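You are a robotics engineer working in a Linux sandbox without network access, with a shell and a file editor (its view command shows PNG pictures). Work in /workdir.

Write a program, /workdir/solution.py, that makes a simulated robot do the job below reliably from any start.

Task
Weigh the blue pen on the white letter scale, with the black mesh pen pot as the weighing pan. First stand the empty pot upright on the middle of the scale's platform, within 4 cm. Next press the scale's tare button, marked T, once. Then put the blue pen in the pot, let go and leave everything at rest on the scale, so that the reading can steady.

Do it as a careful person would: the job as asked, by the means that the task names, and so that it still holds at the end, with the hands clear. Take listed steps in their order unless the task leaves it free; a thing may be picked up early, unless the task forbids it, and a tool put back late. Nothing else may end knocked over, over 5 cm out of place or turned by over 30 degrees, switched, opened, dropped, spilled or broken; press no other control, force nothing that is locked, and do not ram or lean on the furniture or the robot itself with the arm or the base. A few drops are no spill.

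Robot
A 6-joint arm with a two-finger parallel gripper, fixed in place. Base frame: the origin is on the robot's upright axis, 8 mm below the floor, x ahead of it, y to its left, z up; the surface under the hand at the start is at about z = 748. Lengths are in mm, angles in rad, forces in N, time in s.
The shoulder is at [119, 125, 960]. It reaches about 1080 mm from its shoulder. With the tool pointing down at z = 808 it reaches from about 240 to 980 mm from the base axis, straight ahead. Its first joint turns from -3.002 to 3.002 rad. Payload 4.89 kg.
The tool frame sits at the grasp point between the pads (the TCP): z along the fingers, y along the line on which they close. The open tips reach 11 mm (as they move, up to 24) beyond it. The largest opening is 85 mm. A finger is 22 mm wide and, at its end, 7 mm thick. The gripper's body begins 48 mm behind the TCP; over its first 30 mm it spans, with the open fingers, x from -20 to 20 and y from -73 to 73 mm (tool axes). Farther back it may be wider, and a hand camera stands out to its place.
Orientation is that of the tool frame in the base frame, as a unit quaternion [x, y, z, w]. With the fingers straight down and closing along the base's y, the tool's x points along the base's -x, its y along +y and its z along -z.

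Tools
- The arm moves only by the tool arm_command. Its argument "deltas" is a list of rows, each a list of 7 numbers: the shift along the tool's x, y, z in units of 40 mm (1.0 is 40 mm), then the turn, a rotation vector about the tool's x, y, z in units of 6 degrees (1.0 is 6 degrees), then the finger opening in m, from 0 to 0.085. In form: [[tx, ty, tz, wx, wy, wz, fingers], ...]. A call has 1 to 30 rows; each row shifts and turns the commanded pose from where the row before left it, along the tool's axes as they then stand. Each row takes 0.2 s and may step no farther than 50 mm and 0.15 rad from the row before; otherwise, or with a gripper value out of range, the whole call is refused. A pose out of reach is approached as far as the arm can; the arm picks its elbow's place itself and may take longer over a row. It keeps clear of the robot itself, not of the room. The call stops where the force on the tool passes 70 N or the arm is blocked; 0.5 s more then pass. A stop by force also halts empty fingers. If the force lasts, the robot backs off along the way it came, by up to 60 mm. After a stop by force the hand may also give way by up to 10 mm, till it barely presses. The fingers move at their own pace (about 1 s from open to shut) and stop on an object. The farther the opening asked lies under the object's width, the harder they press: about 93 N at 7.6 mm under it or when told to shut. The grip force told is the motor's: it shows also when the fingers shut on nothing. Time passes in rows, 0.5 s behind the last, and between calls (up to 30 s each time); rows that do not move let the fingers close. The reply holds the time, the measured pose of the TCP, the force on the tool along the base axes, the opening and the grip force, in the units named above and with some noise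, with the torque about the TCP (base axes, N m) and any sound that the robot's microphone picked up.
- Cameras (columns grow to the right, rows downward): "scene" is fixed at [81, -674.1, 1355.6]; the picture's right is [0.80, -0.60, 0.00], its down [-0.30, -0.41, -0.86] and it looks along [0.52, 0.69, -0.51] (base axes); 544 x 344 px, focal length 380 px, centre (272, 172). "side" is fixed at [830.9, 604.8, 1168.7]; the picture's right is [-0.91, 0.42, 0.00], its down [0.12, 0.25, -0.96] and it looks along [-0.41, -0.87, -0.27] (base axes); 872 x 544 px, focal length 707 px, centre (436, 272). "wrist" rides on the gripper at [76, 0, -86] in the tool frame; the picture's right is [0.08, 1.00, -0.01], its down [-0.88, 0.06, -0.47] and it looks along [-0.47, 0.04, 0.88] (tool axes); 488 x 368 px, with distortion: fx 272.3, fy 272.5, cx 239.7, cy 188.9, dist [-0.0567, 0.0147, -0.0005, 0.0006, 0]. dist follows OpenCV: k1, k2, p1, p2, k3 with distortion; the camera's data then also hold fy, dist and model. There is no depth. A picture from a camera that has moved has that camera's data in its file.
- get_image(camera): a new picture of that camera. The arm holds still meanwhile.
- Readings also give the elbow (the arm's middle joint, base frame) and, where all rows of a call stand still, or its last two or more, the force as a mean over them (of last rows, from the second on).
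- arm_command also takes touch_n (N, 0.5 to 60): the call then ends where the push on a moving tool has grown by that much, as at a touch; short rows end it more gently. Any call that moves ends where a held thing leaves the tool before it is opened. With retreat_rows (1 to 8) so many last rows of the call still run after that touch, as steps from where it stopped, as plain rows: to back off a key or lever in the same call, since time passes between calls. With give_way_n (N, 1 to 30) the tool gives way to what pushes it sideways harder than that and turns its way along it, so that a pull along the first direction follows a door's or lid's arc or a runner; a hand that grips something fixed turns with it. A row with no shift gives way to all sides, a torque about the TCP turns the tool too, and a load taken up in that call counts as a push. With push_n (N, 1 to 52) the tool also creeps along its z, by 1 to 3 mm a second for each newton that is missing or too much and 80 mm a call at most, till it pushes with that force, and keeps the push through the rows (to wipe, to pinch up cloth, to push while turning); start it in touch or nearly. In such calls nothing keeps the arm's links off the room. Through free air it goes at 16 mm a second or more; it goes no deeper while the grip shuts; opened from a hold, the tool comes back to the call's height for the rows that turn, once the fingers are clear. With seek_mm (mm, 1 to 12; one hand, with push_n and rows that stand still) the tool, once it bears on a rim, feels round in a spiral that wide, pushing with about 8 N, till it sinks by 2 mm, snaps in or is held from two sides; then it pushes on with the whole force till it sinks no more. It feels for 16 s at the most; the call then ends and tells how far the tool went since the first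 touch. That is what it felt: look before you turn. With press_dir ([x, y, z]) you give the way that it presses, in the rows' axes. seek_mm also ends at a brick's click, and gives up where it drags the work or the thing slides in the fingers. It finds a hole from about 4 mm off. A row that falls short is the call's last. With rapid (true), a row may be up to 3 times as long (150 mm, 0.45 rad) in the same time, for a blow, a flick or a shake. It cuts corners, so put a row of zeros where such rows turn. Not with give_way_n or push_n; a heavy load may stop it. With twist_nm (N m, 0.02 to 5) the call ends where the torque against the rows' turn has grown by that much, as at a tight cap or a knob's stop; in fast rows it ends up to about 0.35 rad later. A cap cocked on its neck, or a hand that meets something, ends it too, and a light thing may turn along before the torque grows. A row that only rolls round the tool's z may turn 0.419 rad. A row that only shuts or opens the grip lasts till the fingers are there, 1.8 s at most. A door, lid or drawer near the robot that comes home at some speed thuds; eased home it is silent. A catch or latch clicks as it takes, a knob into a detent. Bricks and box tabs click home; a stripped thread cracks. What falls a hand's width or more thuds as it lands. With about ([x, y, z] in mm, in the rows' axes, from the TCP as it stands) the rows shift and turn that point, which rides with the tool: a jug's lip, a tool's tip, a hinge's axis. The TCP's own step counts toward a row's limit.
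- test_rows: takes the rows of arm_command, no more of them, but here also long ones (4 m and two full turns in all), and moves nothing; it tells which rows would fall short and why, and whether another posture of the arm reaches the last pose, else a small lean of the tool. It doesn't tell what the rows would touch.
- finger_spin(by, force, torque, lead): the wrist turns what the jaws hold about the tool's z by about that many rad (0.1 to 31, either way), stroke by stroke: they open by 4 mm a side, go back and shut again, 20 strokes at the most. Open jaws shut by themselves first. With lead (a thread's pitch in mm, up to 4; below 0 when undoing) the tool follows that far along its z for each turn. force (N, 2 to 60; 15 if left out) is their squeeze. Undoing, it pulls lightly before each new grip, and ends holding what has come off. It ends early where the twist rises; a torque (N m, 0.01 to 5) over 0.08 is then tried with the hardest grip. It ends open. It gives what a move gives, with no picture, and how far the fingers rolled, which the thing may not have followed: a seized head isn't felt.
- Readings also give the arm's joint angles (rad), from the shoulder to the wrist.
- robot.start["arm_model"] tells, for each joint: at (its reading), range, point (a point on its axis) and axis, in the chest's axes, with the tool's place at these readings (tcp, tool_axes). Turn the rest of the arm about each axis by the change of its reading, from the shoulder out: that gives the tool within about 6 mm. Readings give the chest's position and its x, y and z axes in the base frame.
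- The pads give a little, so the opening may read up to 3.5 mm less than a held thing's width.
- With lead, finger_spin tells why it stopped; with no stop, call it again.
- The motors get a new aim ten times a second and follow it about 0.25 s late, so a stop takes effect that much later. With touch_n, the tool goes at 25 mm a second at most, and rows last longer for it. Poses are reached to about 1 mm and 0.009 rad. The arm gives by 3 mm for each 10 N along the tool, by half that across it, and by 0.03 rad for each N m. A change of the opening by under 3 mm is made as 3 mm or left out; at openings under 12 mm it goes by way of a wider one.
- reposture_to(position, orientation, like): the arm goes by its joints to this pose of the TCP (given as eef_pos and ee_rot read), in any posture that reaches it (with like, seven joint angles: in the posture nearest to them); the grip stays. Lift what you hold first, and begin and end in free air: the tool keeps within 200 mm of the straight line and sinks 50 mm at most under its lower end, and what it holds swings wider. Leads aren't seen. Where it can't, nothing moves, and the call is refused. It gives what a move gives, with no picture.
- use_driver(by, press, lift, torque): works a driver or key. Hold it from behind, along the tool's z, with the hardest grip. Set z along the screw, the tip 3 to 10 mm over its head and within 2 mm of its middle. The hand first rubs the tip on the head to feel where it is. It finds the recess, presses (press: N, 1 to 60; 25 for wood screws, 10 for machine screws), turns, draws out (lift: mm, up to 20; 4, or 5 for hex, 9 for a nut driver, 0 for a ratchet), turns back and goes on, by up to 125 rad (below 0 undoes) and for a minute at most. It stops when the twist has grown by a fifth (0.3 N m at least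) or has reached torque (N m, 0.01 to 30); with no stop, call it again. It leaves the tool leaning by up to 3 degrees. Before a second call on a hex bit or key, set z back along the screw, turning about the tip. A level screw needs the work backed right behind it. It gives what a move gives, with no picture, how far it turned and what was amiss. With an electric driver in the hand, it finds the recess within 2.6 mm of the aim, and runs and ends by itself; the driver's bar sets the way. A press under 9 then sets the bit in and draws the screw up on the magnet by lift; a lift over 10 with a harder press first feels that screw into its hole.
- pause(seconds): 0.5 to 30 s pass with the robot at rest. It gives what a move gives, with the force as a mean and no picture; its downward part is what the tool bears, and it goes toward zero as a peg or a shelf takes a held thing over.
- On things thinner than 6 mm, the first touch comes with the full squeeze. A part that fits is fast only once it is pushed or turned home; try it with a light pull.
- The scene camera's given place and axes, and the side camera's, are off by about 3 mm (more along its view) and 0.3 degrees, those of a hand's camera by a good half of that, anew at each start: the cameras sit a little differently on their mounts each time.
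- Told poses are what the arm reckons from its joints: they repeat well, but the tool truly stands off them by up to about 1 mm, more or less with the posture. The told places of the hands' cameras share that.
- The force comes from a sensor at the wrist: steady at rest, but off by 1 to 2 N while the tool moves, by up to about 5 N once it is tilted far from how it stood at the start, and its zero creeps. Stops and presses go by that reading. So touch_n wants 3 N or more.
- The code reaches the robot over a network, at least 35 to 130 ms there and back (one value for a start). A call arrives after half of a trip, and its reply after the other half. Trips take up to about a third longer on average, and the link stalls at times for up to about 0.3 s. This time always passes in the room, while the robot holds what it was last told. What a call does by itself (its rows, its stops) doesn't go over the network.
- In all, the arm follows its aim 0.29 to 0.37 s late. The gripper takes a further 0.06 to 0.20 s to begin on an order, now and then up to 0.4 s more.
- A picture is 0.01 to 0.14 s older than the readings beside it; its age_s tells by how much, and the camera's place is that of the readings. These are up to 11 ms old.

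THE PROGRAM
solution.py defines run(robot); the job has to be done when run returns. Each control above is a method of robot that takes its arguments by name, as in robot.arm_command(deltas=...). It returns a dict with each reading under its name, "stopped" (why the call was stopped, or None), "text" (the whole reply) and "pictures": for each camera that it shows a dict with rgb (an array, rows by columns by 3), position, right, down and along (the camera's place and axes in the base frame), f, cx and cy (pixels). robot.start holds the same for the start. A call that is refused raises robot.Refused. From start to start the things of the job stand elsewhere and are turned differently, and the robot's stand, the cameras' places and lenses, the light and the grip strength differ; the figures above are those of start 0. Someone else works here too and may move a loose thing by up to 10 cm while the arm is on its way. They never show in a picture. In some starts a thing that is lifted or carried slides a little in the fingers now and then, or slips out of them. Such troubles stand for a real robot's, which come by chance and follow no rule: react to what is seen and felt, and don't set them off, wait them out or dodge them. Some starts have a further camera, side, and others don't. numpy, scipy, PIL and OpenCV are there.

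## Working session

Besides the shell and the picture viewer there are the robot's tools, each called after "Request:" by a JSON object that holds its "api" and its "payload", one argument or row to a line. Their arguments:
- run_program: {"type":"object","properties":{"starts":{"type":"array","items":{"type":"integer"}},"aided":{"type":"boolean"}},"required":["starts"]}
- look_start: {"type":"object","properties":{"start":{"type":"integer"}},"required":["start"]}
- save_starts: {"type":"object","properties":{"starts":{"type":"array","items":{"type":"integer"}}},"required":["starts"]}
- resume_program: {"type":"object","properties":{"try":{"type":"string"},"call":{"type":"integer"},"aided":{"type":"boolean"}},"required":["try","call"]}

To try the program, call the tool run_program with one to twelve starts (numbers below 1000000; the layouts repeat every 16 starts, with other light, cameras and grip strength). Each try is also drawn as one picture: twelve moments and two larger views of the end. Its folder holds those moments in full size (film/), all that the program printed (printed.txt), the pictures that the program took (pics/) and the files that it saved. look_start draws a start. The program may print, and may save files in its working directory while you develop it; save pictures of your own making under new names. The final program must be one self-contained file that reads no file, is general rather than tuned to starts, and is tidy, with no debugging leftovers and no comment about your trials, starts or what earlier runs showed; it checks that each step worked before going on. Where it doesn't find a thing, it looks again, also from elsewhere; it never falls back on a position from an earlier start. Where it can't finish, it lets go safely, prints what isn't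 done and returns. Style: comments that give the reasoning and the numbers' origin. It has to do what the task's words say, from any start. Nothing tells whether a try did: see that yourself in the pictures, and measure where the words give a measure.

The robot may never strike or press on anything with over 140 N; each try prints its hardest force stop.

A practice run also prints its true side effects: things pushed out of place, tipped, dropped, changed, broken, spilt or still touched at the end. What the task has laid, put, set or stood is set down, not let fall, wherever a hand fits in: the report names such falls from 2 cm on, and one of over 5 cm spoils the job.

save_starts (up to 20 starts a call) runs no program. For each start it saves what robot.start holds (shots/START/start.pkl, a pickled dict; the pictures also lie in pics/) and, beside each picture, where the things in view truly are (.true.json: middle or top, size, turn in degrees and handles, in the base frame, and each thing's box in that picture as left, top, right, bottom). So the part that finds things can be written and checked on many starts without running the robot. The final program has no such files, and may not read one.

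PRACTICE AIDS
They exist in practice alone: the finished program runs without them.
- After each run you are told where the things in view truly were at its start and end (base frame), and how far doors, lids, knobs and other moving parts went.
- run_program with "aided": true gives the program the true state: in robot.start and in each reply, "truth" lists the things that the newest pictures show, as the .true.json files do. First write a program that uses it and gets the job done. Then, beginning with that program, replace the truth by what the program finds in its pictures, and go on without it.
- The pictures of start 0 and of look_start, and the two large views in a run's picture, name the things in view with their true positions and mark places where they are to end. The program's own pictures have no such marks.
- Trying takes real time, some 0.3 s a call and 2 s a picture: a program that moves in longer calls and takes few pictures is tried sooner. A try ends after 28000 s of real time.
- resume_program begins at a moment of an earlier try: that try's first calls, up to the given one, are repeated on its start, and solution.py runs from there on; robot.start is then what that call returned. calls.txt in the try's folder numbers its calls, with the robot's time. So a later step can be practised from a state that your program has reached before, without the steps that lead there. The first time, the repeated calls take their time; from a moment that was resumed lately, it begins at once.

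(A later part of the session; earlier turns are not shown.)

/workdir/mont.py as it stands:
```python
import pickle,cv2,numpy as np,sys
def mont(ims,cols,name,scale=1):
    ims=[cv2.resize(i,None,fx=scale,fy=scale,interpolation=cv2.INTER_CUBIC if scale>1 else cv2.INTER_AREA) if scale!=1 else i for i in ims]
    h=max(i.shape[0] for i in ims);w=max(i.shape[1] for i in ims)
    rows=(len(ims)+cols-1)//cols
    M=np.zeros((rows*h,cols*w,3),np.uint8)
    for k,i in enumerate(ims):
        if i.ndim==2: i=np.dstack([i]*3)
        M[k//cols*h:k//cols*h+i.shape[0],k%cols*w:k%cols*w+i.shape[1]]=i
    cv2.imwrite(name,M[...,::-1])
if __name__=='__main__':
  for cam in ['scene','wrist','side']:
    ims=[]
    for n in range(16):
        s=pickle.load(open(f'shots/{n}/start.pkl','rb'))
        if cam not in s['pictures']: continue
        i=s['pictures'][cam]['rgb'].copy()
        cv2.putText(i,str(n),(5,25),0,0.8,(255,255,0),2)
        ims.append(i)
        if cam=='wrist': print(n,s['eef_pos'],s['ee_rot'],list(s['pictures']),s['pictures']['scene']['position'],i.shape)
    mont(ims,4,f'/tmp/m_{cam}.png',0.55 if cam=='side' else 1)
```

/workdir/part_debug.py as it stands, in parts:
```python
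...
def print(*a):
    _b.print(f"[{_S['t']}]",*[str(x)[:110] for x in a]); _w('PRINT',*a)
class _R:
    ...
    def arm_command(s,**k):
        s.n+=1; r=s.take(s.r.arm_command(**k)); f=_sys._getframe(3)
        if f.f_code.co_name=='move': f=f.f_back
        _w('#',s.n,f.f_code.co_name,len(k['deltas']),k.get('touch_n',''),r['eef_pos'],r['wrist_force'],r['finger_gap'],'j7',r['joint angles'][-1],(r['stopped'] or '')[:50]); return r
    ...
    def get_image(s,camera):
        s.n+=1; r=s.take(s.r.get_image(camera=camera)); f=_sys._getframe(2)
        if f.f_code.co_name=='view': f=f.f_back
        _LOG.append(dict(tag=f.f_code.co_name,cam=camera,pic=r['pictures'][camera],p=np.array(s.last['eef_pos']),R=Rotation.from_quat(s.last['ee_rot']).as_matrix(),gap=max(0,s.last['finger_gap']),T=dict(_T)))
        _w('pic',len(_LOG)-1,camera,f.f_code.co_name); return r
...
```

View /tmp/a.png

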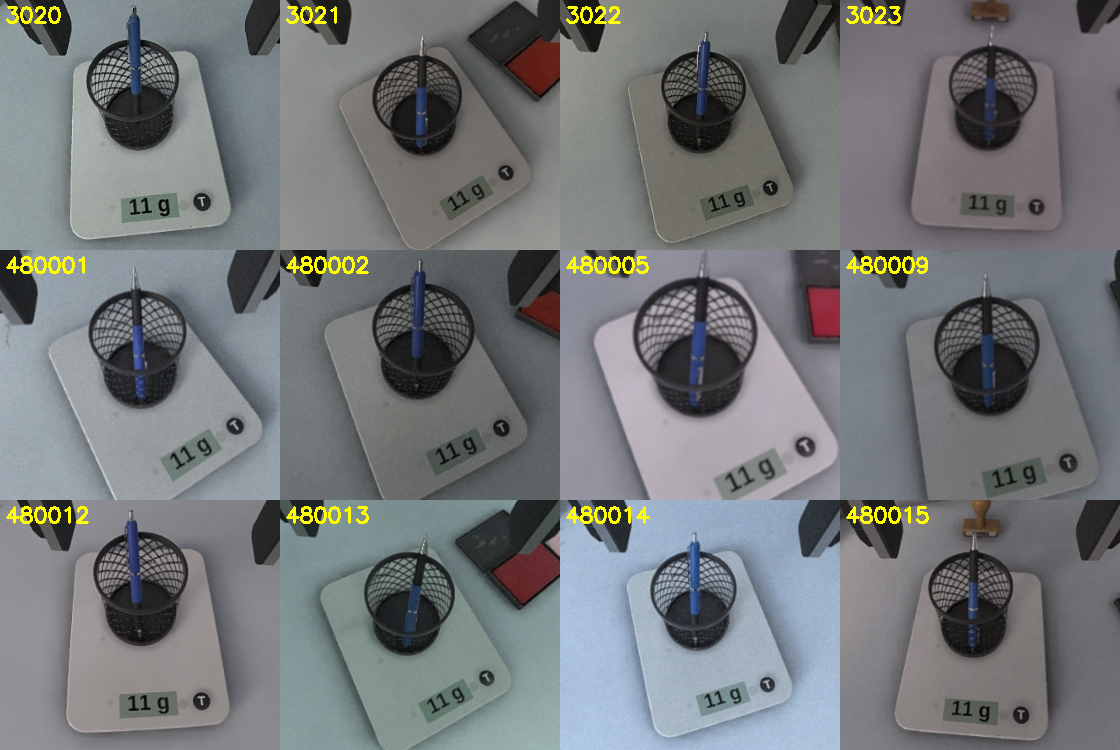

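View /workdir/runs/027_start480005/film.png

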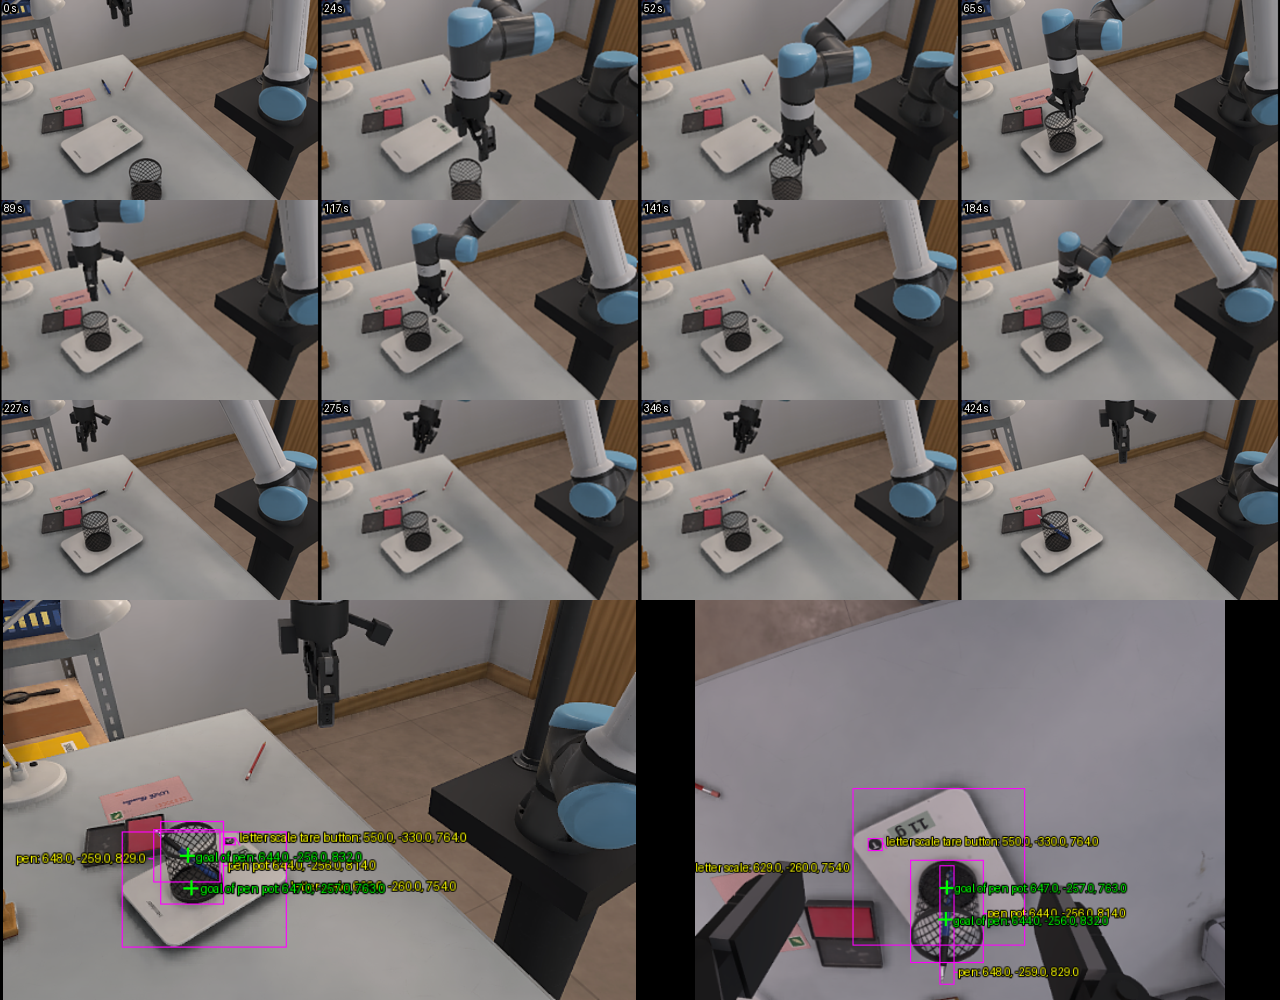

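View /workdir/runs/027_start480012/film.png

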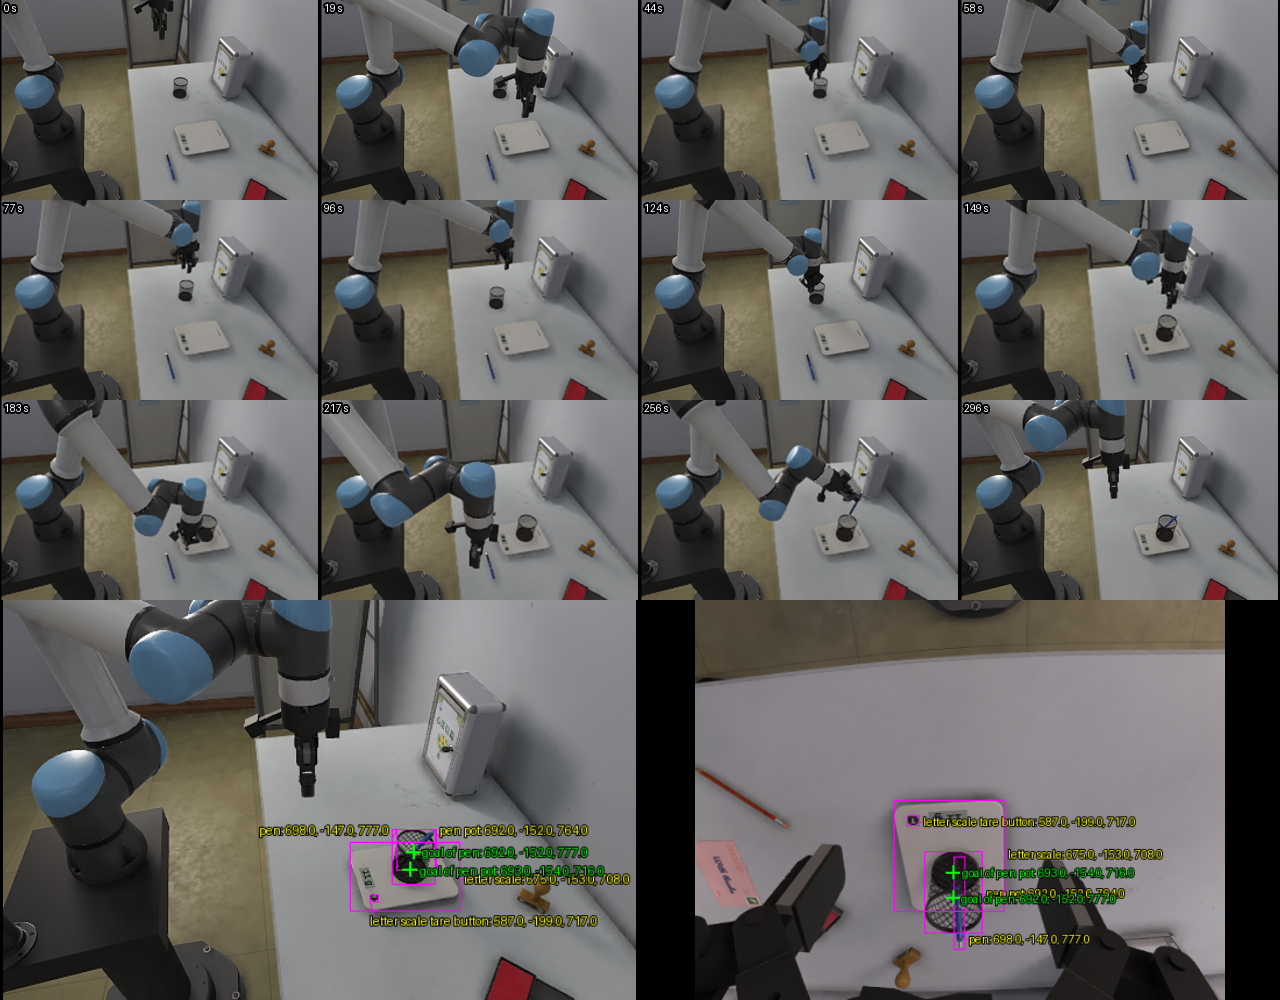

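View /workdir/runs/026_start3014/film.png

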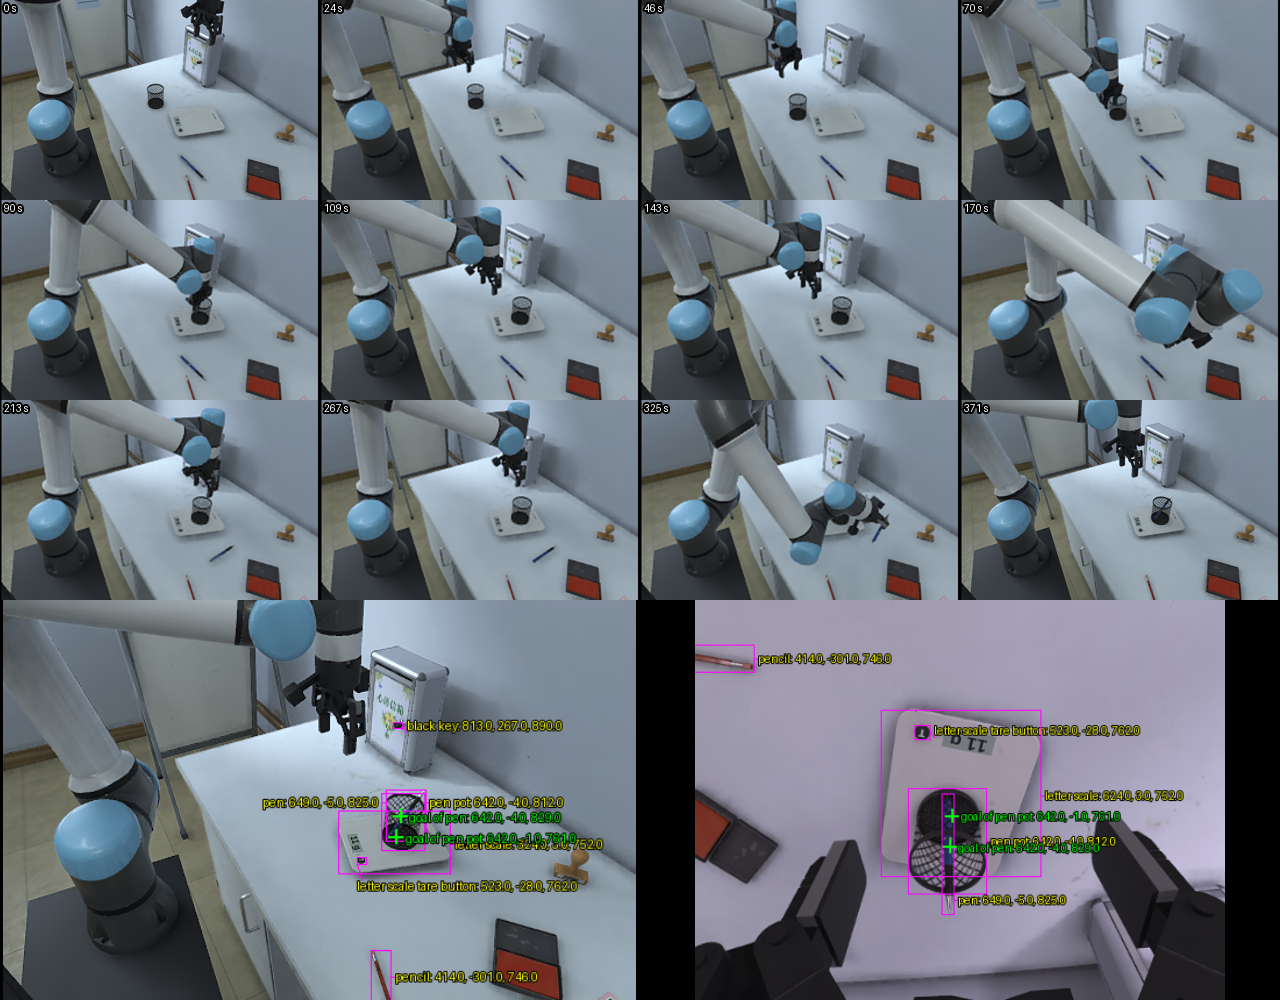

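```bash
cd /workdir && python - <<'E'
import glob,json,numpy as np
btn={0:(585,-195,768),1:(557,-92,721),2:(586,-269,758),3:(571,-249,710),4:(530,-159,704),5:(550,-330,764),6:(523,-28,762),7:(662,-225,691),8:(556,-235,718),9:(573,-260,715),10:(587,-291,756),11:(622,-214,690),12:(587,-199,717),13:(568,-289,689),14:(588,-193,694),15:(677,-224,688)}
for r in sorted(glob.glob('runs/02[67]_*')):
    n=int(r.split('start')[1]); b=np.array(btn[n%16]); k=[]
    for f in sorted(glob.glob(r+'/pics/*wrist.json')):
        p=np.array(json.load(open(f))['position'])-b
        if abs(p[2]-160)<14 and abs(np.hypot(*p[:2])-76)<14 and p[0]<0 and p[1]<0: k.append(f.split('/')[-1][:3])
    print(n,k,[l.strip() for l in open(r+'/printed.txt') if 'platform' in l or 'zero' in l])
E
grep -c "" solution.py; tail -3 solution.py
```

```text
3008 ['101', '104', '136', '139'] []
3009 ['084', '087'] []
3010 ['103', '106'] []
3011 ['083', '086'] []
3012 ['079', '082'] []
3013 ['082', '085'] []
3014 ['095', '098'] []
3015 ['100', '103'] []
3016 ['082', '085'] []
3017 ['077', '080', '133', '137'] ['Setback: the pot has left its place on the platform.']
3018 ['082', '085'] []
3019 ['082', '085'] []
3020 ['083', '086'] []
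3021 ['097', '100'] []
3022 ['077', '080'] []
3023 ['077', '080'] []
480001 ['083', '086'] []
480002 ['083', '086'] []
480005 ['084', '087'] []
480009 ['077', '080'] []
480012 ['128', '131'] []
480013 ['077', '080'] []
480014 ['078', '081'] []
480015 ['079', '082', '150'] []
1187
                print(f"The hand could not be lifted clear ({hindrance}).")
            return
    print("Done: the pen rests in the pot on the tared scale.")
```

```bash
cd /workdir && cat runs/026_start3008/printed.txt; sed -n 75,135p runs/026_start3008/calls.txt | awk '{printf "%s:%s:%s ", $1,$2,substr($4,1,3)} END{print ""}'; python - <<'E'
import sys,glob,json
from mont import *
ims=[]
for r,lo,hi in (('026_start3008',88,160),('027_start480015',150,150)):
  for f in sorted(glob.glob(f'runs/{r}/pics/*wrist.png')):
    n=int(f.split('/')[-1][:3])
    if lo<=n<=hi:
        i=cv2.imread(f)[:,:,::-1].copy(); cv2.putText(i,r[9:]+':'+str(n),(5,25),0,.9,(255,255,0),2); ims.append(i)
print(len(ims)); mont(ims,4,'/tmp/a.png',.75)
E
```

```text
Setback: the pot is no longer where it was.
Done: the pen rests in the pot on the tared scale.
75:112.1:pau 76:112.2:get 77:113.9:arm 78:114.8:arm 79:115.8:pau 80:115.9:get 81:117.0:arm 82:119.1:arm 83:124.7:arm 84:125.7:pau 85:125.8:get 86:126.8:arm 87:127.9:pau 88:127.9:get 89:130.2:arm 90:132.7:arm 91:137.9:arm 92:140.5:pau 93:142.2:arm 94:144.3:arm 95:146.5:arm 96:147.4:arm 97:148.5:pau 98:148.5:get 99:151.2:pau 100:152.2:arm 101:153.1:arm 102:154.0:arm 103:155.1:pau 104:155.1:get 105:157.8:pau 106:158.7:arm 107:159.7:arm 108:160.6:arm 109:161.7:pau 110:161.7:get 111:162.8:arm 112:164.9:arm 113:170.5:arm 114:171.5:pau 115:171.7:get 116:172.8:arm 117:173.9:pau 118:173.9:get 119:176.1:arm 120:178.7:arm 121:184.8:arm 122:187.3:pau 123:189.3:arm 124:191.2:arm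 125:193.3:arm 126:194.3:arm 127:195.3:pau 128:195.4:get 129:196.5:pau 130:196.6:get 131:200.7:arm 132:202.9:arm 133:203.9:pau 134:204.0:get 135:208.4:arm 
13
```

View /tmp/a.png

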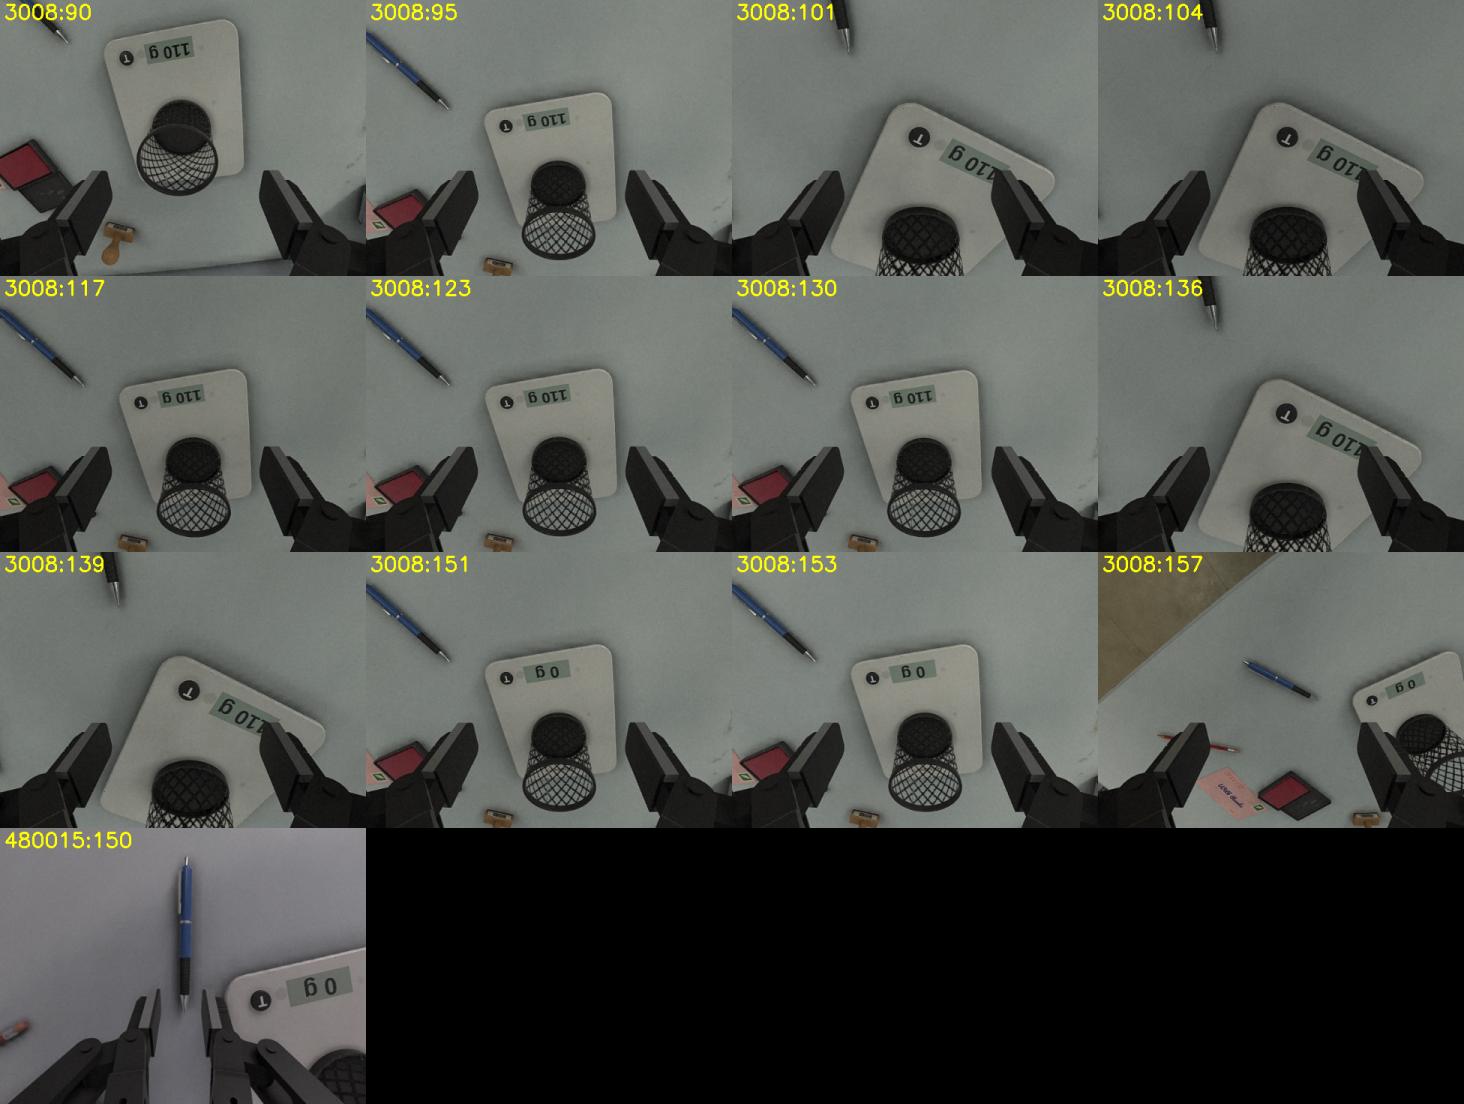

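```bash
cd /workdir && cp solution.py solution_v27.py && cat > probe.py <<'E'
import numpy as np
def run(robot):
    r=robot.start; z0=r['eef_pos'][2]; print(r['eef_pos'], r['wrist_force'])
    for k in range(40):
        r=robot.arm_command(deltas=[[0,0,(5 if k==0 else .5)/40,0,0,0,0],[0]*7,[0]*7,[0]*7])
        print(round(z0-r['eef_pos'][2],1), r['wrist_force'], r.get('heard'), r['stopped'])
        if r.get('heard') or abs(r['wrist_force'][2])>35: break
    r=robot.arm_command(deltas=[[0,0,-.25,0,0,0,0]]*3); print(r.get('heard'))
E
cp probe.py solution.py; grep -h -i "click" runs/02[015]_*/trace.txt | cut -c1-260 | head -12
```

```text
[110.5] SOUND click
[112.7] SOUND click
[162.1] SOUND click
[104.1] SOUND click
[101.4] SOUND click
[109.6] SOUND click
[109.9] SOUND click
[112.4] SOUND click
[141.8] SOUND click
[117.7] SOUND click
[107.1] SOUND click
[118.9] SOUND click
```

Request:
{"api": "resume_program", "payload": {
  "try": "026_start3008",
  "call": 90
}}

```text
start 3008: the program ran to its end; ended at 168 s after 23 calls; force stops 0; side effects: none; picture: runs/028_start3008/film.png
truly, at the start (base frame, mm): pen pot middle [625.0, 88.0, 799.0], turned -83.0 degrees; letter scale pan top [696.0, -148.0, 767.0], turned -95.0 degrees; letter scale tare button middle [585.0, -195.0, 768.0], slid to -0.0 (shut 0.0, open 2.0); pen middle [480.0, -307.0, 753.0], turned 27.0 degrees; letter scale middle [678.0, -147.0, 758.0], turned -95.0 degrees; black key middle [873.0, 187.0, 895.0], turned -1.0 degrees; letterbox door middle [882.0, 247.0, 890.0], turned to 0.0 degrees (shut 0.0, open 112.0); letterbox middle [928.0, 247.0, 899.0], turned -91.0 degrees
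truly, at the end (base frame, mm): pen pot middle [695.0, -149.0, 817.0], turned -82.0 degrees; letter scale pan top [696.0, -148.0, 767.0], turned -95.0 degrees; letter scale tare button middle [585.0, -195.0, 768.0], slid to -0.0 (shut 0.0, open 2.0); pen middle [480.0, -307.0, 753.0], turned 27.0 degrees; letter scale middle [678.0, -147.0, 758.0], turned -95.0 degrees; ink pad middle [741.0, -447.0, 756.0], turned -79.0 degrees; rubber stamp middle [899.0, -337.0, 788.0], turned -120.0 degrees; pink envelope middle [665.0, -578.0, 749.0], turned -3.0 degrees
truly, parts that move: letter scale tare button slides from 0 (shut) to 2 (open) mm: -0 at the start, -0 to 1 on the way, -0 at the end; letterbox door turns from 0 (shut) to 112 (open) degrees: 0 at the start, 0 to 0 on the way, 0 at the end
[583.8, -197.9, 802.0] [-0.2, -0.3, 1.1]
5.2 [0.2, -0.7, 0.9] None None
5.2 [-0.1, -0.7, 1.4] None None
6.2 [-0.1, -0.7, 1.2] None None
6.2 [0.3, -0.5, 1.1] None None
7.3 [-0.1, 0.0, 1.2] None None
7.3 [0.2, -0.2, 0.9] None None
8.2 [0.5, 0.1, 0.9] None None
8.2 [0.6, 0.3, 1.0] None None
8.7 [0.7, -0.1, 2.7] None None
8.7 [0.6, -0.1, 2.3] None None
8.7 [0.4, 0.1, 3.6] None None
8.7 [-0.4, 0.8, 6.2] None None
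8.7 [-0.6, 0.6, 6.2] None None
8.9 [-0.7, 1.2, 8.4] None None
8.9 [-1.2, 1.0, 8.4] None None
9.0 [-0.9, 1.2, 9.1] None None
9.2 [-1.4, 1.1, 10.9] None None
9.4 [-1.2, 1.2, 11.2] None None
9.7 [-2.2, 1.6, 12.9] None None
9.7 [-1.8, 1.6, 13.0] None None
9.7 [-1.7, 2.0, 13.4] None None
9.9 [-2.4, 1.9, 15.1] click None
None
```

```bash
cd /workdir && python - <<'E'
import glob
for r in sorted(glob.glob('runs/02[67]_*')):
    L=[l.split() for l in open(r+'/calls.txt')]
    k=[int(L[i][0])-2 for i in range(1,len(L)) if L[i][3]=='pause' and L[i-1][3].startswith('arm') and 2.4<float(L[i][1])-float(L[i-1][1])<3.0]
    print(r,k)
E
cat > solution.py <<'E'
import numpy as np
def run(robot):
    r=robot.start; z0=r['eef_pos'][2]; out=[]
    for k in range(30):
        r=robot.arm_command(deltas=[[0,0,(5 if k==0 else .7)/40,0,0,0,0],[0]*7,[0]*7,[0]*7])
        out.append((round(z0-r['eef_pos'][2],1), r['wrist_force'][2]))
        if r.get('heard') or abs(r['wrist_force'][2])>35: break
    print(out, r.get('heard'))
    r=robot.arm_command(deltas=[[0,0,-.25,0,0,0,0]]*3)
E
```

```text
runs/026_start3008 [90, 120]
runs/026_start3009 [76]
runs/026_start3010 [91]
runs/026_start3011 [74]
runs/026_start3012 [71]
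runs/026_start3013 [74]
runs/026_start3014 [84]
runs/026_start3015 [88]
runs/026_start3016 [74]
runs/026_start3017 [118]
runs/026_start3018 [74]
runs/026_start3019 [74]
runs/027_start3020 [75]
runs/027_start3021 [86]
runs/027_start3022 [69]
runs/027_start3023 [69]
runs/027_start480001 [75]
runs/027_start480002 [75]
runs/027_start480005 [76]
runs/027_start480009 [69]
runs/027_start480012 [113]
runs/027_start480013 [70]
runs/027_start480014 [70]
runs/027_start480015 [71]
```

Request:
{"api": "resume_program", "payload": {
  "try": "026_start3009",
  "call": 76
}}

```text
start 3009: the program ran to its end; ended at 117 s after 8 calls; force stops 0; side effects: none; picture: runs/029_start3009/film.png
truly, at the start (base frame, mm): pen pot middle [514.0, 254.0, 750.0], turned -1.0 degrees; letter scale pan top [624.0, 0.0, 720.0], turned -64.0 degrees; letter scale tare button middle [557.0, -92.0, 721.0], slid to -0.0 (shut 0.0, open 2.0); pen middle [496.0, -194.0, 708.0], turned -87.0 degrees; letter scale middle [609.0, -7.0, 712.0], turned -64.0 degrees; pencil middle [503.0, -320.0, 707.0], turned -34.0 degrees; ink pad middle [708.0, -328.0, 710.0], turned -72.0 degrees
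truly, at the end (base frame, mm): pen pot middle [623.0, 2.0, 768.0], turned -2.0 degrees; letter scale pan top [624.0, 0.0, 720.0], turned -64.0 degrees; letter scale tare button middle [557.0, -92.0, 721.0], slid to -0.0 (shut 0.0, open 2.0); pen middle [496.0, -194.0, 708.0], turned -87.0 degrees; letter scale middle [609.0, -7.0, 712.0], turned -64.0 degrees; pencil middle [503.0, -320.0, 707.0], turned -34.0 degrees; ink pad middle [708.0, -328.0, 710.0], turned -72.0 degrees; rubber stamp middle [851.0, -228.0, 741.0], turned -97.0 degrees; black key middle [804.0, 237.0, 841.0], turned 6.0 degrees; pink envelope middle [694.0, -502.0, 703.0], turned 4.0 degrees
truly, parts that move: letter scale tare button slides from 0 (shut) to 2 (open) mm: -0 at the start, -0 to 1 on the way, -0 at the end; letterbox door turns from 0 (shut) to 112 (open) degrees: 0 at the start, 0 to 0 on the way, 0 at the end
[(4.9, -0.4), (4.9, 0.2), (5.9, 0.2), (6.9, 0.5), (7.5, 1.5), (7.5, 1.8), (8.1, 2.6)] click
```

Request:
{"api": "resume_program", "payload": {
  "try": "026_start3012",
  "call": 71
}}

```text
start 3012: the program ran to its end; ended at 119 s after 7 calls; force stops 0; side effects: none; picture: runs/030_start3012/film.png
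truly, at the start (base frame, mm): pen pot middle [549.0, 82.0, 733.0], turned 97.0 degrees; letter scale pan top [624.0, -97.0, 703.0], turned -85.0 degrees; letter scale tare button middle [530.0, -159.0, 704.0], slid to -0.0 (shut 0.0, open 2.0); pen middle [519.0, -279.0, 690.0], turned 42.0 degrees; letter scale middle [607.0, -98.0, 694.0], turned -85.0 degrees; ink pad middle [676.0, -379.0, 693.0], turned -117.0 degrees; pencil middle [406.0, -431.0, 689.0], turned -115.0 degrees
truly, at the end (base frame, mm): pen pot middle [623.0, -95.0, 750.0], turned 98.0 degrees; letter scale pan top [624.0, -97.0, 703.0], turned -85.0 degrees; letter scale tare button middle [530.0, -159.0, 704.0], slid to -0.0 (shut 0.0, open 2.0); pen middle [519.0, -279.0, 690.0], turned 42.0 degrees; letter scale middle [607.0, -98.0, 694.0], turned -85.0 degrees; ink pad middle [676.0, -379.0, 693.0], turned -117.0 degrees; pencil middle [406.0, -431.0, 689.0], turned -115.0 degrees; rubber stamp middle [886.0, -339.0, 723.0], turned -138.0 degrees; black key middle [814.0, 143.0, 822.0], turned 1.0 degrees; pink envelope middle [639.0, -574.0, 686.0], turned -1.0 degrees
truly, parts that move: letter scale tare button slides from 0 (shut) to 2 (open) mm: -0 at the start, -0 to 1.2 on the way, -0 at the end; letterbox door turns from 0 (shut) to 112 (open) degrees: 0 at the start, 0 to 0 on the way, 0 at the end
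[(5.0, 0.3), (6.1, 0.3), (6.1, 0.3), (7.0, 0.0), (7.9, 0.9), (8.5, 1.4)] click
```

Request:
{"api": "resume_program", "payload": {
  "try": "027_start3022",
  "call": 69
}}

```text
start 3022: the program ran to its end; ended at 115 s after 10 calls; force stops 0; side effects: none; picture: runs/031_start3022/film.png
truly, at the start (base frame, mm): pen pot middle [603.0, 80.0, 722.0], turned -10.0 degrees; letter scale pan top [678.0, -130.0, 693.0], turned -83.0 degrees; letter scale tare button middle [588.0, -193.0, 694.0], slid to -0.0 (shut 0.0, open 2.0); pen middle [566.0, -353.0, 680.0], turned 144.0 degrees; pencil middle [493.0, -439.0, 679.0], turned -130.0 degrees
truly, at the end (base frame, mm): pen pot middle [677.0, -127.0, 738.0], turned -9.0 degrees; letter scale pan top [678.0, -130.0, 693.0], turned -83.0 degrees; letter scale tare button middle [588.0, -193.0, 694.0], slid to -0.0 (shut 0.0, open 2.0); pen middle [566.0, -353.0, 680.0], turned 144.0 degrees; letter scale middle [662.0, -132.0, 684.0], turned -83.0 degrees; pencil middle [493.0, -439.0, 679.0], turned -130.0 degrees; ink pad middle [792.0, -432.0, 683.0], turned -103.0 degrees; rubber stamp middle [928.0, -356.0, 712.0], turned -33.0 degrees; pink envelope middle [703.0, -566.0, 676.0], turned -1.0 degrees; black key middle [870.0, 135.0, 809.0], turned 1.0 degrees
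truly, parts that move: letter scale tare button slides from 0 (shut) to 2 (open) mm: -0 at the start, -0 to 1.2 on the way, -0 at the end; letterbox door turns from 0 (shut) to 112 (open) degrees: 0 at the start, 0 to 0 on the way, 0 at the end
[(4.7, -0.4), (5.9, -0.1), (5.9, -0.3), (6.8, -0.1), (8.0, -0.5), (8.0, -0.3), (8.7, -0.1), (9.4, 0.4), (10.1, 1.1)] click
```

Request:
{"api": "resume_program", "payload": {
  "try": "027_start3023",
  "call": 69
}}

```text
start 3023: the program ran to its end; ended at 109 s after 6 calls; force stops 0; side effects: none; picture: runs/032_start3023/film.png
truly, at the start (base frame, mm): pen pot middle [713.0, 10.0, 716.0], turned 135.0 degrees; letter scale pan top [785.0, -204.0, 687.0], turned -107.0 degrees; letter scale tare button middle [677.0, -224.0, 688.0], slid to -0.0 (shut 0.0, open 2.0); pen middle [639.0, -326.0, 675.0], turned -30.0 degrees; black key middle [873.0, 129.0, 803.0], turned 0.0 degrees; letterbox door middle [881.0, 183.0, 799.0], turned to 0.0 degrees (shut 0.0, open 112.0); letterbox middle [923.0, 184.0, 807.0], turned -90.0 degrees
truly, at the end (base frame, mm): pen pot middle [784.0, -199.0, 733.0], turned 135.0 degrees; letter scale pan top [785.0, -204.0, 687.0], turned -107.0 degrees; letter scale tare button middle [677.0, -224.0, 688.0], slid to -0.0 (shut 0.0, open 2.0); pen middle [639.0, -326.0, 675.0], turned -30.0 degrees; letter scale middle [769.0, -199.0, 679.0], turned -107.0 degrees; ink pad middle [724.0, -442.0, 678.0], turned -88.0 degrees; pencil middle [602.0, -487.0, 674.0], turned -90.0 degrees; rubber stamp middle [956.0, -247.0, 707.0], turned -106.0 degrees; black key middle [873.0, 129.0, 803.0], turned 0.0 degrees
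truly, parts that move: letter scale tare button slides from 0 (shut) to 2 (open) mm: -0 at the start, -0 to 0.8 on the way, -0 at the end; letterbox door turns from 0 (shut) to 112 (open) degrees: 0 at the start, 0 to 0 on the way, 0 at the end
[(5.1, 1.2), (6.1, 1.1), (6.1, 1.1), (6.9, 1.6), (7.6, 1.7)] click
```

Request:
{"api": "resume_program", "payload": {
  "try": "027_start480009",
  "call": 69
}}

```text
start 480009: the program ran to its end; ended at 122 s after 11 calls; force stops 0; side effects: none; picture: runs/033_start480009/film.png
truly, at the start (base frame, mm): pen pot middle [630.0, -16.0, 744.0], turned 136.0 degrees; letter scale pan top [674.0, -209.0, 714.0], turned -91.0 degrees; letter scale tare button middle [573.0, -260.0, 715.0], slid to -0.0 (shut 0.0, open 2.0); pen middle [551.0, -488.0, 702.0], turned -89.0 degrees; letter scale middle [657.0, -209.0, 705.0], turned -91.0 degrees
truly, at the end (base frame, mm): pen pot middle [673.0, -209.0, 761.0], turned 137.0 degrees; letter scale pan top [674.0, -209.0, 714.0], turned -91.0 degrees; letter scale tare button middle [573.0, -260.0, 715.0], slid to -0.0 (shut 0.0, open 2.0); pen middle [551.0, -488.0, 702.0], turned -89.0 degrees; letter scale middle [657.0, -209.0, 705.0], turned -91.0 degrees; ink pad middle [698.0, -438.0, 704.0], turned -93.0 degrees; pencil middle [492.0, -498.0, 700.0], turned -98.0 degrees; pink envelope middle [704.0, -549.0, 697.0], turned 1.0 degrees; rubber stamp middle [907.0, -220.0, 734.0], turned -30.0 degrees
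truly, parts that move: letter scale tare button slides from 0 (shut) to 2 (open) mm: -0 at the start, -0 to 1.3 on the way, -0 at the end; letterbox door turns from 0 (shut) to 112 (open) degrees: 0 at the start, 0 to 0 on the way, 0 at the end
[(5.6, 0.6), (5.5, 0.5), (6.1, 0.6), (7.1, 0.6), (7.1, 0.9), (8.3, 0.6), (9.2, 0.9), (9.2, 0.6), (9.8, 1.6), (10.5, 1.6)] click
```

Request:
{"api": "resume_program", "payload": {
  "try": "027_start480013",
  "call": 70
}}

```text
start 480013: the program ran to its end; ended at 116 s after 12 calls; force stops 0; side effects: none; picture: runs/034_start480013/film.png
truly, at the start (base frame, mm): pen pot middle [549.0, -48.0, 717.0], turned 178.0 degrees; letter scale pan top [652.0, -220.0, 688.0], turned -79.0 degrees; letter scale tare button middle [568.0, -288.0, 689.0], slid to -0.0 (shut 0.0, open 2.0); pen middle [498.0, -384.0, 676.0], turned -148.0 degrees; letter scale middle [636.0, -224.0, 680.0], turned -79.0 degrees
truly, at the end (base frame, mm): pen pot middle [650.0, -221.0, 733.0], turned 180.0 degrees; letter scale pan top [652.0, -220.0, 688.0], turned -79.0 degrees; letter scale tare button middle [568.0, -288.0, 689.0], slid to -0.0 (shut 0.0, open 2.0); pen middle [498.0, -384.0, 676.0], turned -148.0 degrees; letter scale middle [636.0, -224.0, 680.0], turned -79.0 degrees; ink pad middle [710.0, -387.0, 678.0], turned -68.0 degrees; pencil middle [542.0, -490.0, 675.0], turned -70.0 degrees; pink envelope middle [689.0, -503.0, 672.0], turned 3.0 degrees; top drawer middle [582.0, -562.0, 550.0], slid to 0.0 (shut 0.0, open 350.0); rubber stamp middle [929.0, -201.0, 707.0], turned -78.0 degrees; middle drawer middle [580.0, -562.0, 396.0], slid to 0.0 (shut 0.0, open 350.0)
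truly, parts that move: letter scale tare button slides from 0 (shut) to 2 (open) mm: -0 at the start, -0 to 1.2 on the way, -0 at the end; letterbox door turns from 0 (shut) to 112 (open) degrees: 0 at the start, 0 to 0 on the way, 0 at the end; top drawer slides from 0 (shut) to 350 (open) mm: 0 at the start, 0 to 0 on the way, 0 at the end; middle drawer slides from 0 (shut) to 350 (open) mm: 0 at the start, 0 to 0 on the way, 0 at the end
[(4.9, -0.4), (4.9, -0.4), (5.9, -0.2), (6.7, 0.1), (6.7, 0.3), (7.8, 0.0), (8.7, -0.2), (9.3, 0.8), (9.4, 0.7), (10.0, 1.1), (10.6, 2.3)] click
```

```bash
cd /workdir && cat > solution.py <<'E'
import numpy as np
def run(robot):
    r=robot.start; z0=r['eef_pos'][2]; shot=False
    for k in range(30):
        r=robot.arm_command(deltas=[[0,0,(6 if k==0 else .7)/40,0,0,0,0],[0]*7,[0]*7,[0]*7])
        print(round(z0-r['eef_pos'][2],1), r['wrist_force'], r['moment'], r.get('heard'))
        if r['wrist_force'][2]>10 and not shot:
            shot=True
            for c in ('wrist','scene','side'):
                try: robot.get_image(camera=c)
                except robot.Refused: pass
        if r.get('heard') or abs(r['wrist_force'][2])>35: break
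    r=robot.arm_command(deltas=[[0,0,-.25,0,0,0,0]]*3)
E
```

```text
(no output)
```

Request:
{"api": "resume_program", "payload": {
  "try": "026_start3008",
  "call": 90
}}

```text
start 3008: the program ran to its end; ended at 157 s after 19 calls; force stops 0; side effects: none; picture: runs/035_start3008/film.png
truly, at the start (base frame, mm): pen pot middle [625.0, 88.0, 799.0], turned -83.0 degrees; letter scale pan top [696.0, -148.0, 767.0], turned -95.0 degrees; letter scale tare button middle [585.0, -195.0, 768.0], slid to -0.0 (shut 0.0, open 2.0); pen middle [480.0, -307.0, 753.0], turned 27.0 degrees; letter scale middle [678.0, -147.0, 758.0], turned -95.0 degrees; black key middle [873.0, 187.0, 895.0], turned -1.0 degrees; letterbox door middle [882.0, 247.0, 890.0], turned to 0.0 degrees (shut 0.0, open 112.0); letterbox middle [928.0, 247.0, 899.0], turned -91.0 degrees
truly, at the end (base frame, mm): pen pot middle [695.0, -149.0, 817.0], turned -82.0 degrees; letter scale pan top [696.0, -148.0, 767.0], turned -95.0 degrees; letter scale tare button middle [585.0, -195.0, 768.0], slid to -0.0 (shut 0.0, open 2.0); pen middle [480.0, -307.0, 753.0], turned 27.0 degrees; letter scale middle [678.0, -147.0, 758.0], turned -95.0 degrees; ink pad middle [741.0, -447.0, 756.0], turned -79.0 degrees; rubber stamp middle [899.0, -337.0, 788.0], turned -120.0 degrees; pink envelope middle [665.0, -578.0, 749.0], turned -3.0 degrees
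truly, parts that move: letter scale tare button slides from 0 (shut) to 2 (open) mm: -0 at the start, -0 to 1 on the way, -0 at the end; letterbox door turns from 0 (shut) to 112 (open) degrees: 0 at the start, 0 to 0 on the way, 0 at the end
6.0 [0.3, -0.6, 0.9] [0.08, 0.04, 0.02] None
6.9 [-0.3, -0.4, 1.5] [0.05, -0.04, 0.02] None
6.9 [-0.4, -0.5, 1.3] [0.07, -0.06, 0.02] None
7.9 [0.3, -0.4, 1.2] [0.06, 0.04, 0.04] None
8.7 [-0.3, -0.5, 1.9] [0.05, -0.08, 0.03] None
8.7 [-0.3, -0.3, 3.4] [0.07, -0.02, 0.04] None
8.7 [-0.4, -0.3, 3.4] [0.07, -0.02, 0.02] None
8.8 [-0.9, 0.3, 5.8] [0.04, 0.0, 0.05] None
9.0 [-1.5, 0.2, 8.5] [0.11, -0.01, 0.04] None
9.0 [-1.7, 0.2, 8.1] [0.12, -0.04, 0.03] None
9.2 [-2.0, 0.5, 10.1] [0.13, 0.01, 0.05] None
9.3 [-2.4, 0.8, 11.0] [0.1, -0.03, 0.04] None
9.6 [-2.7, 1.3, 12.5] [0.1, 0.01, 0.04] None
9.6 [-2.9, 1.2, 12.9] [0.11, -0.02, 0.04] None
10.1 [-3.0, 1.5, 15.5] [0.11, 0.05, 0.02] click
```

```bash
cd /workdir && ls runs/035_start3008/pics | tail -8; python - <<'E'
import glob
from mont import *
fs=sorted(glob.glob('runs/035_start3008/pics/*.png'))[-3:]
mont([cv2.resize(cv2.imread(f)[:,:,::-1],(680,460)) for f in fs],2,'/tmp/a.png',1)
E
```

```text
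126_wrist.json
126_wrist.png
127_scene.json
127_scene.png
128_side.json
128_side.png
```

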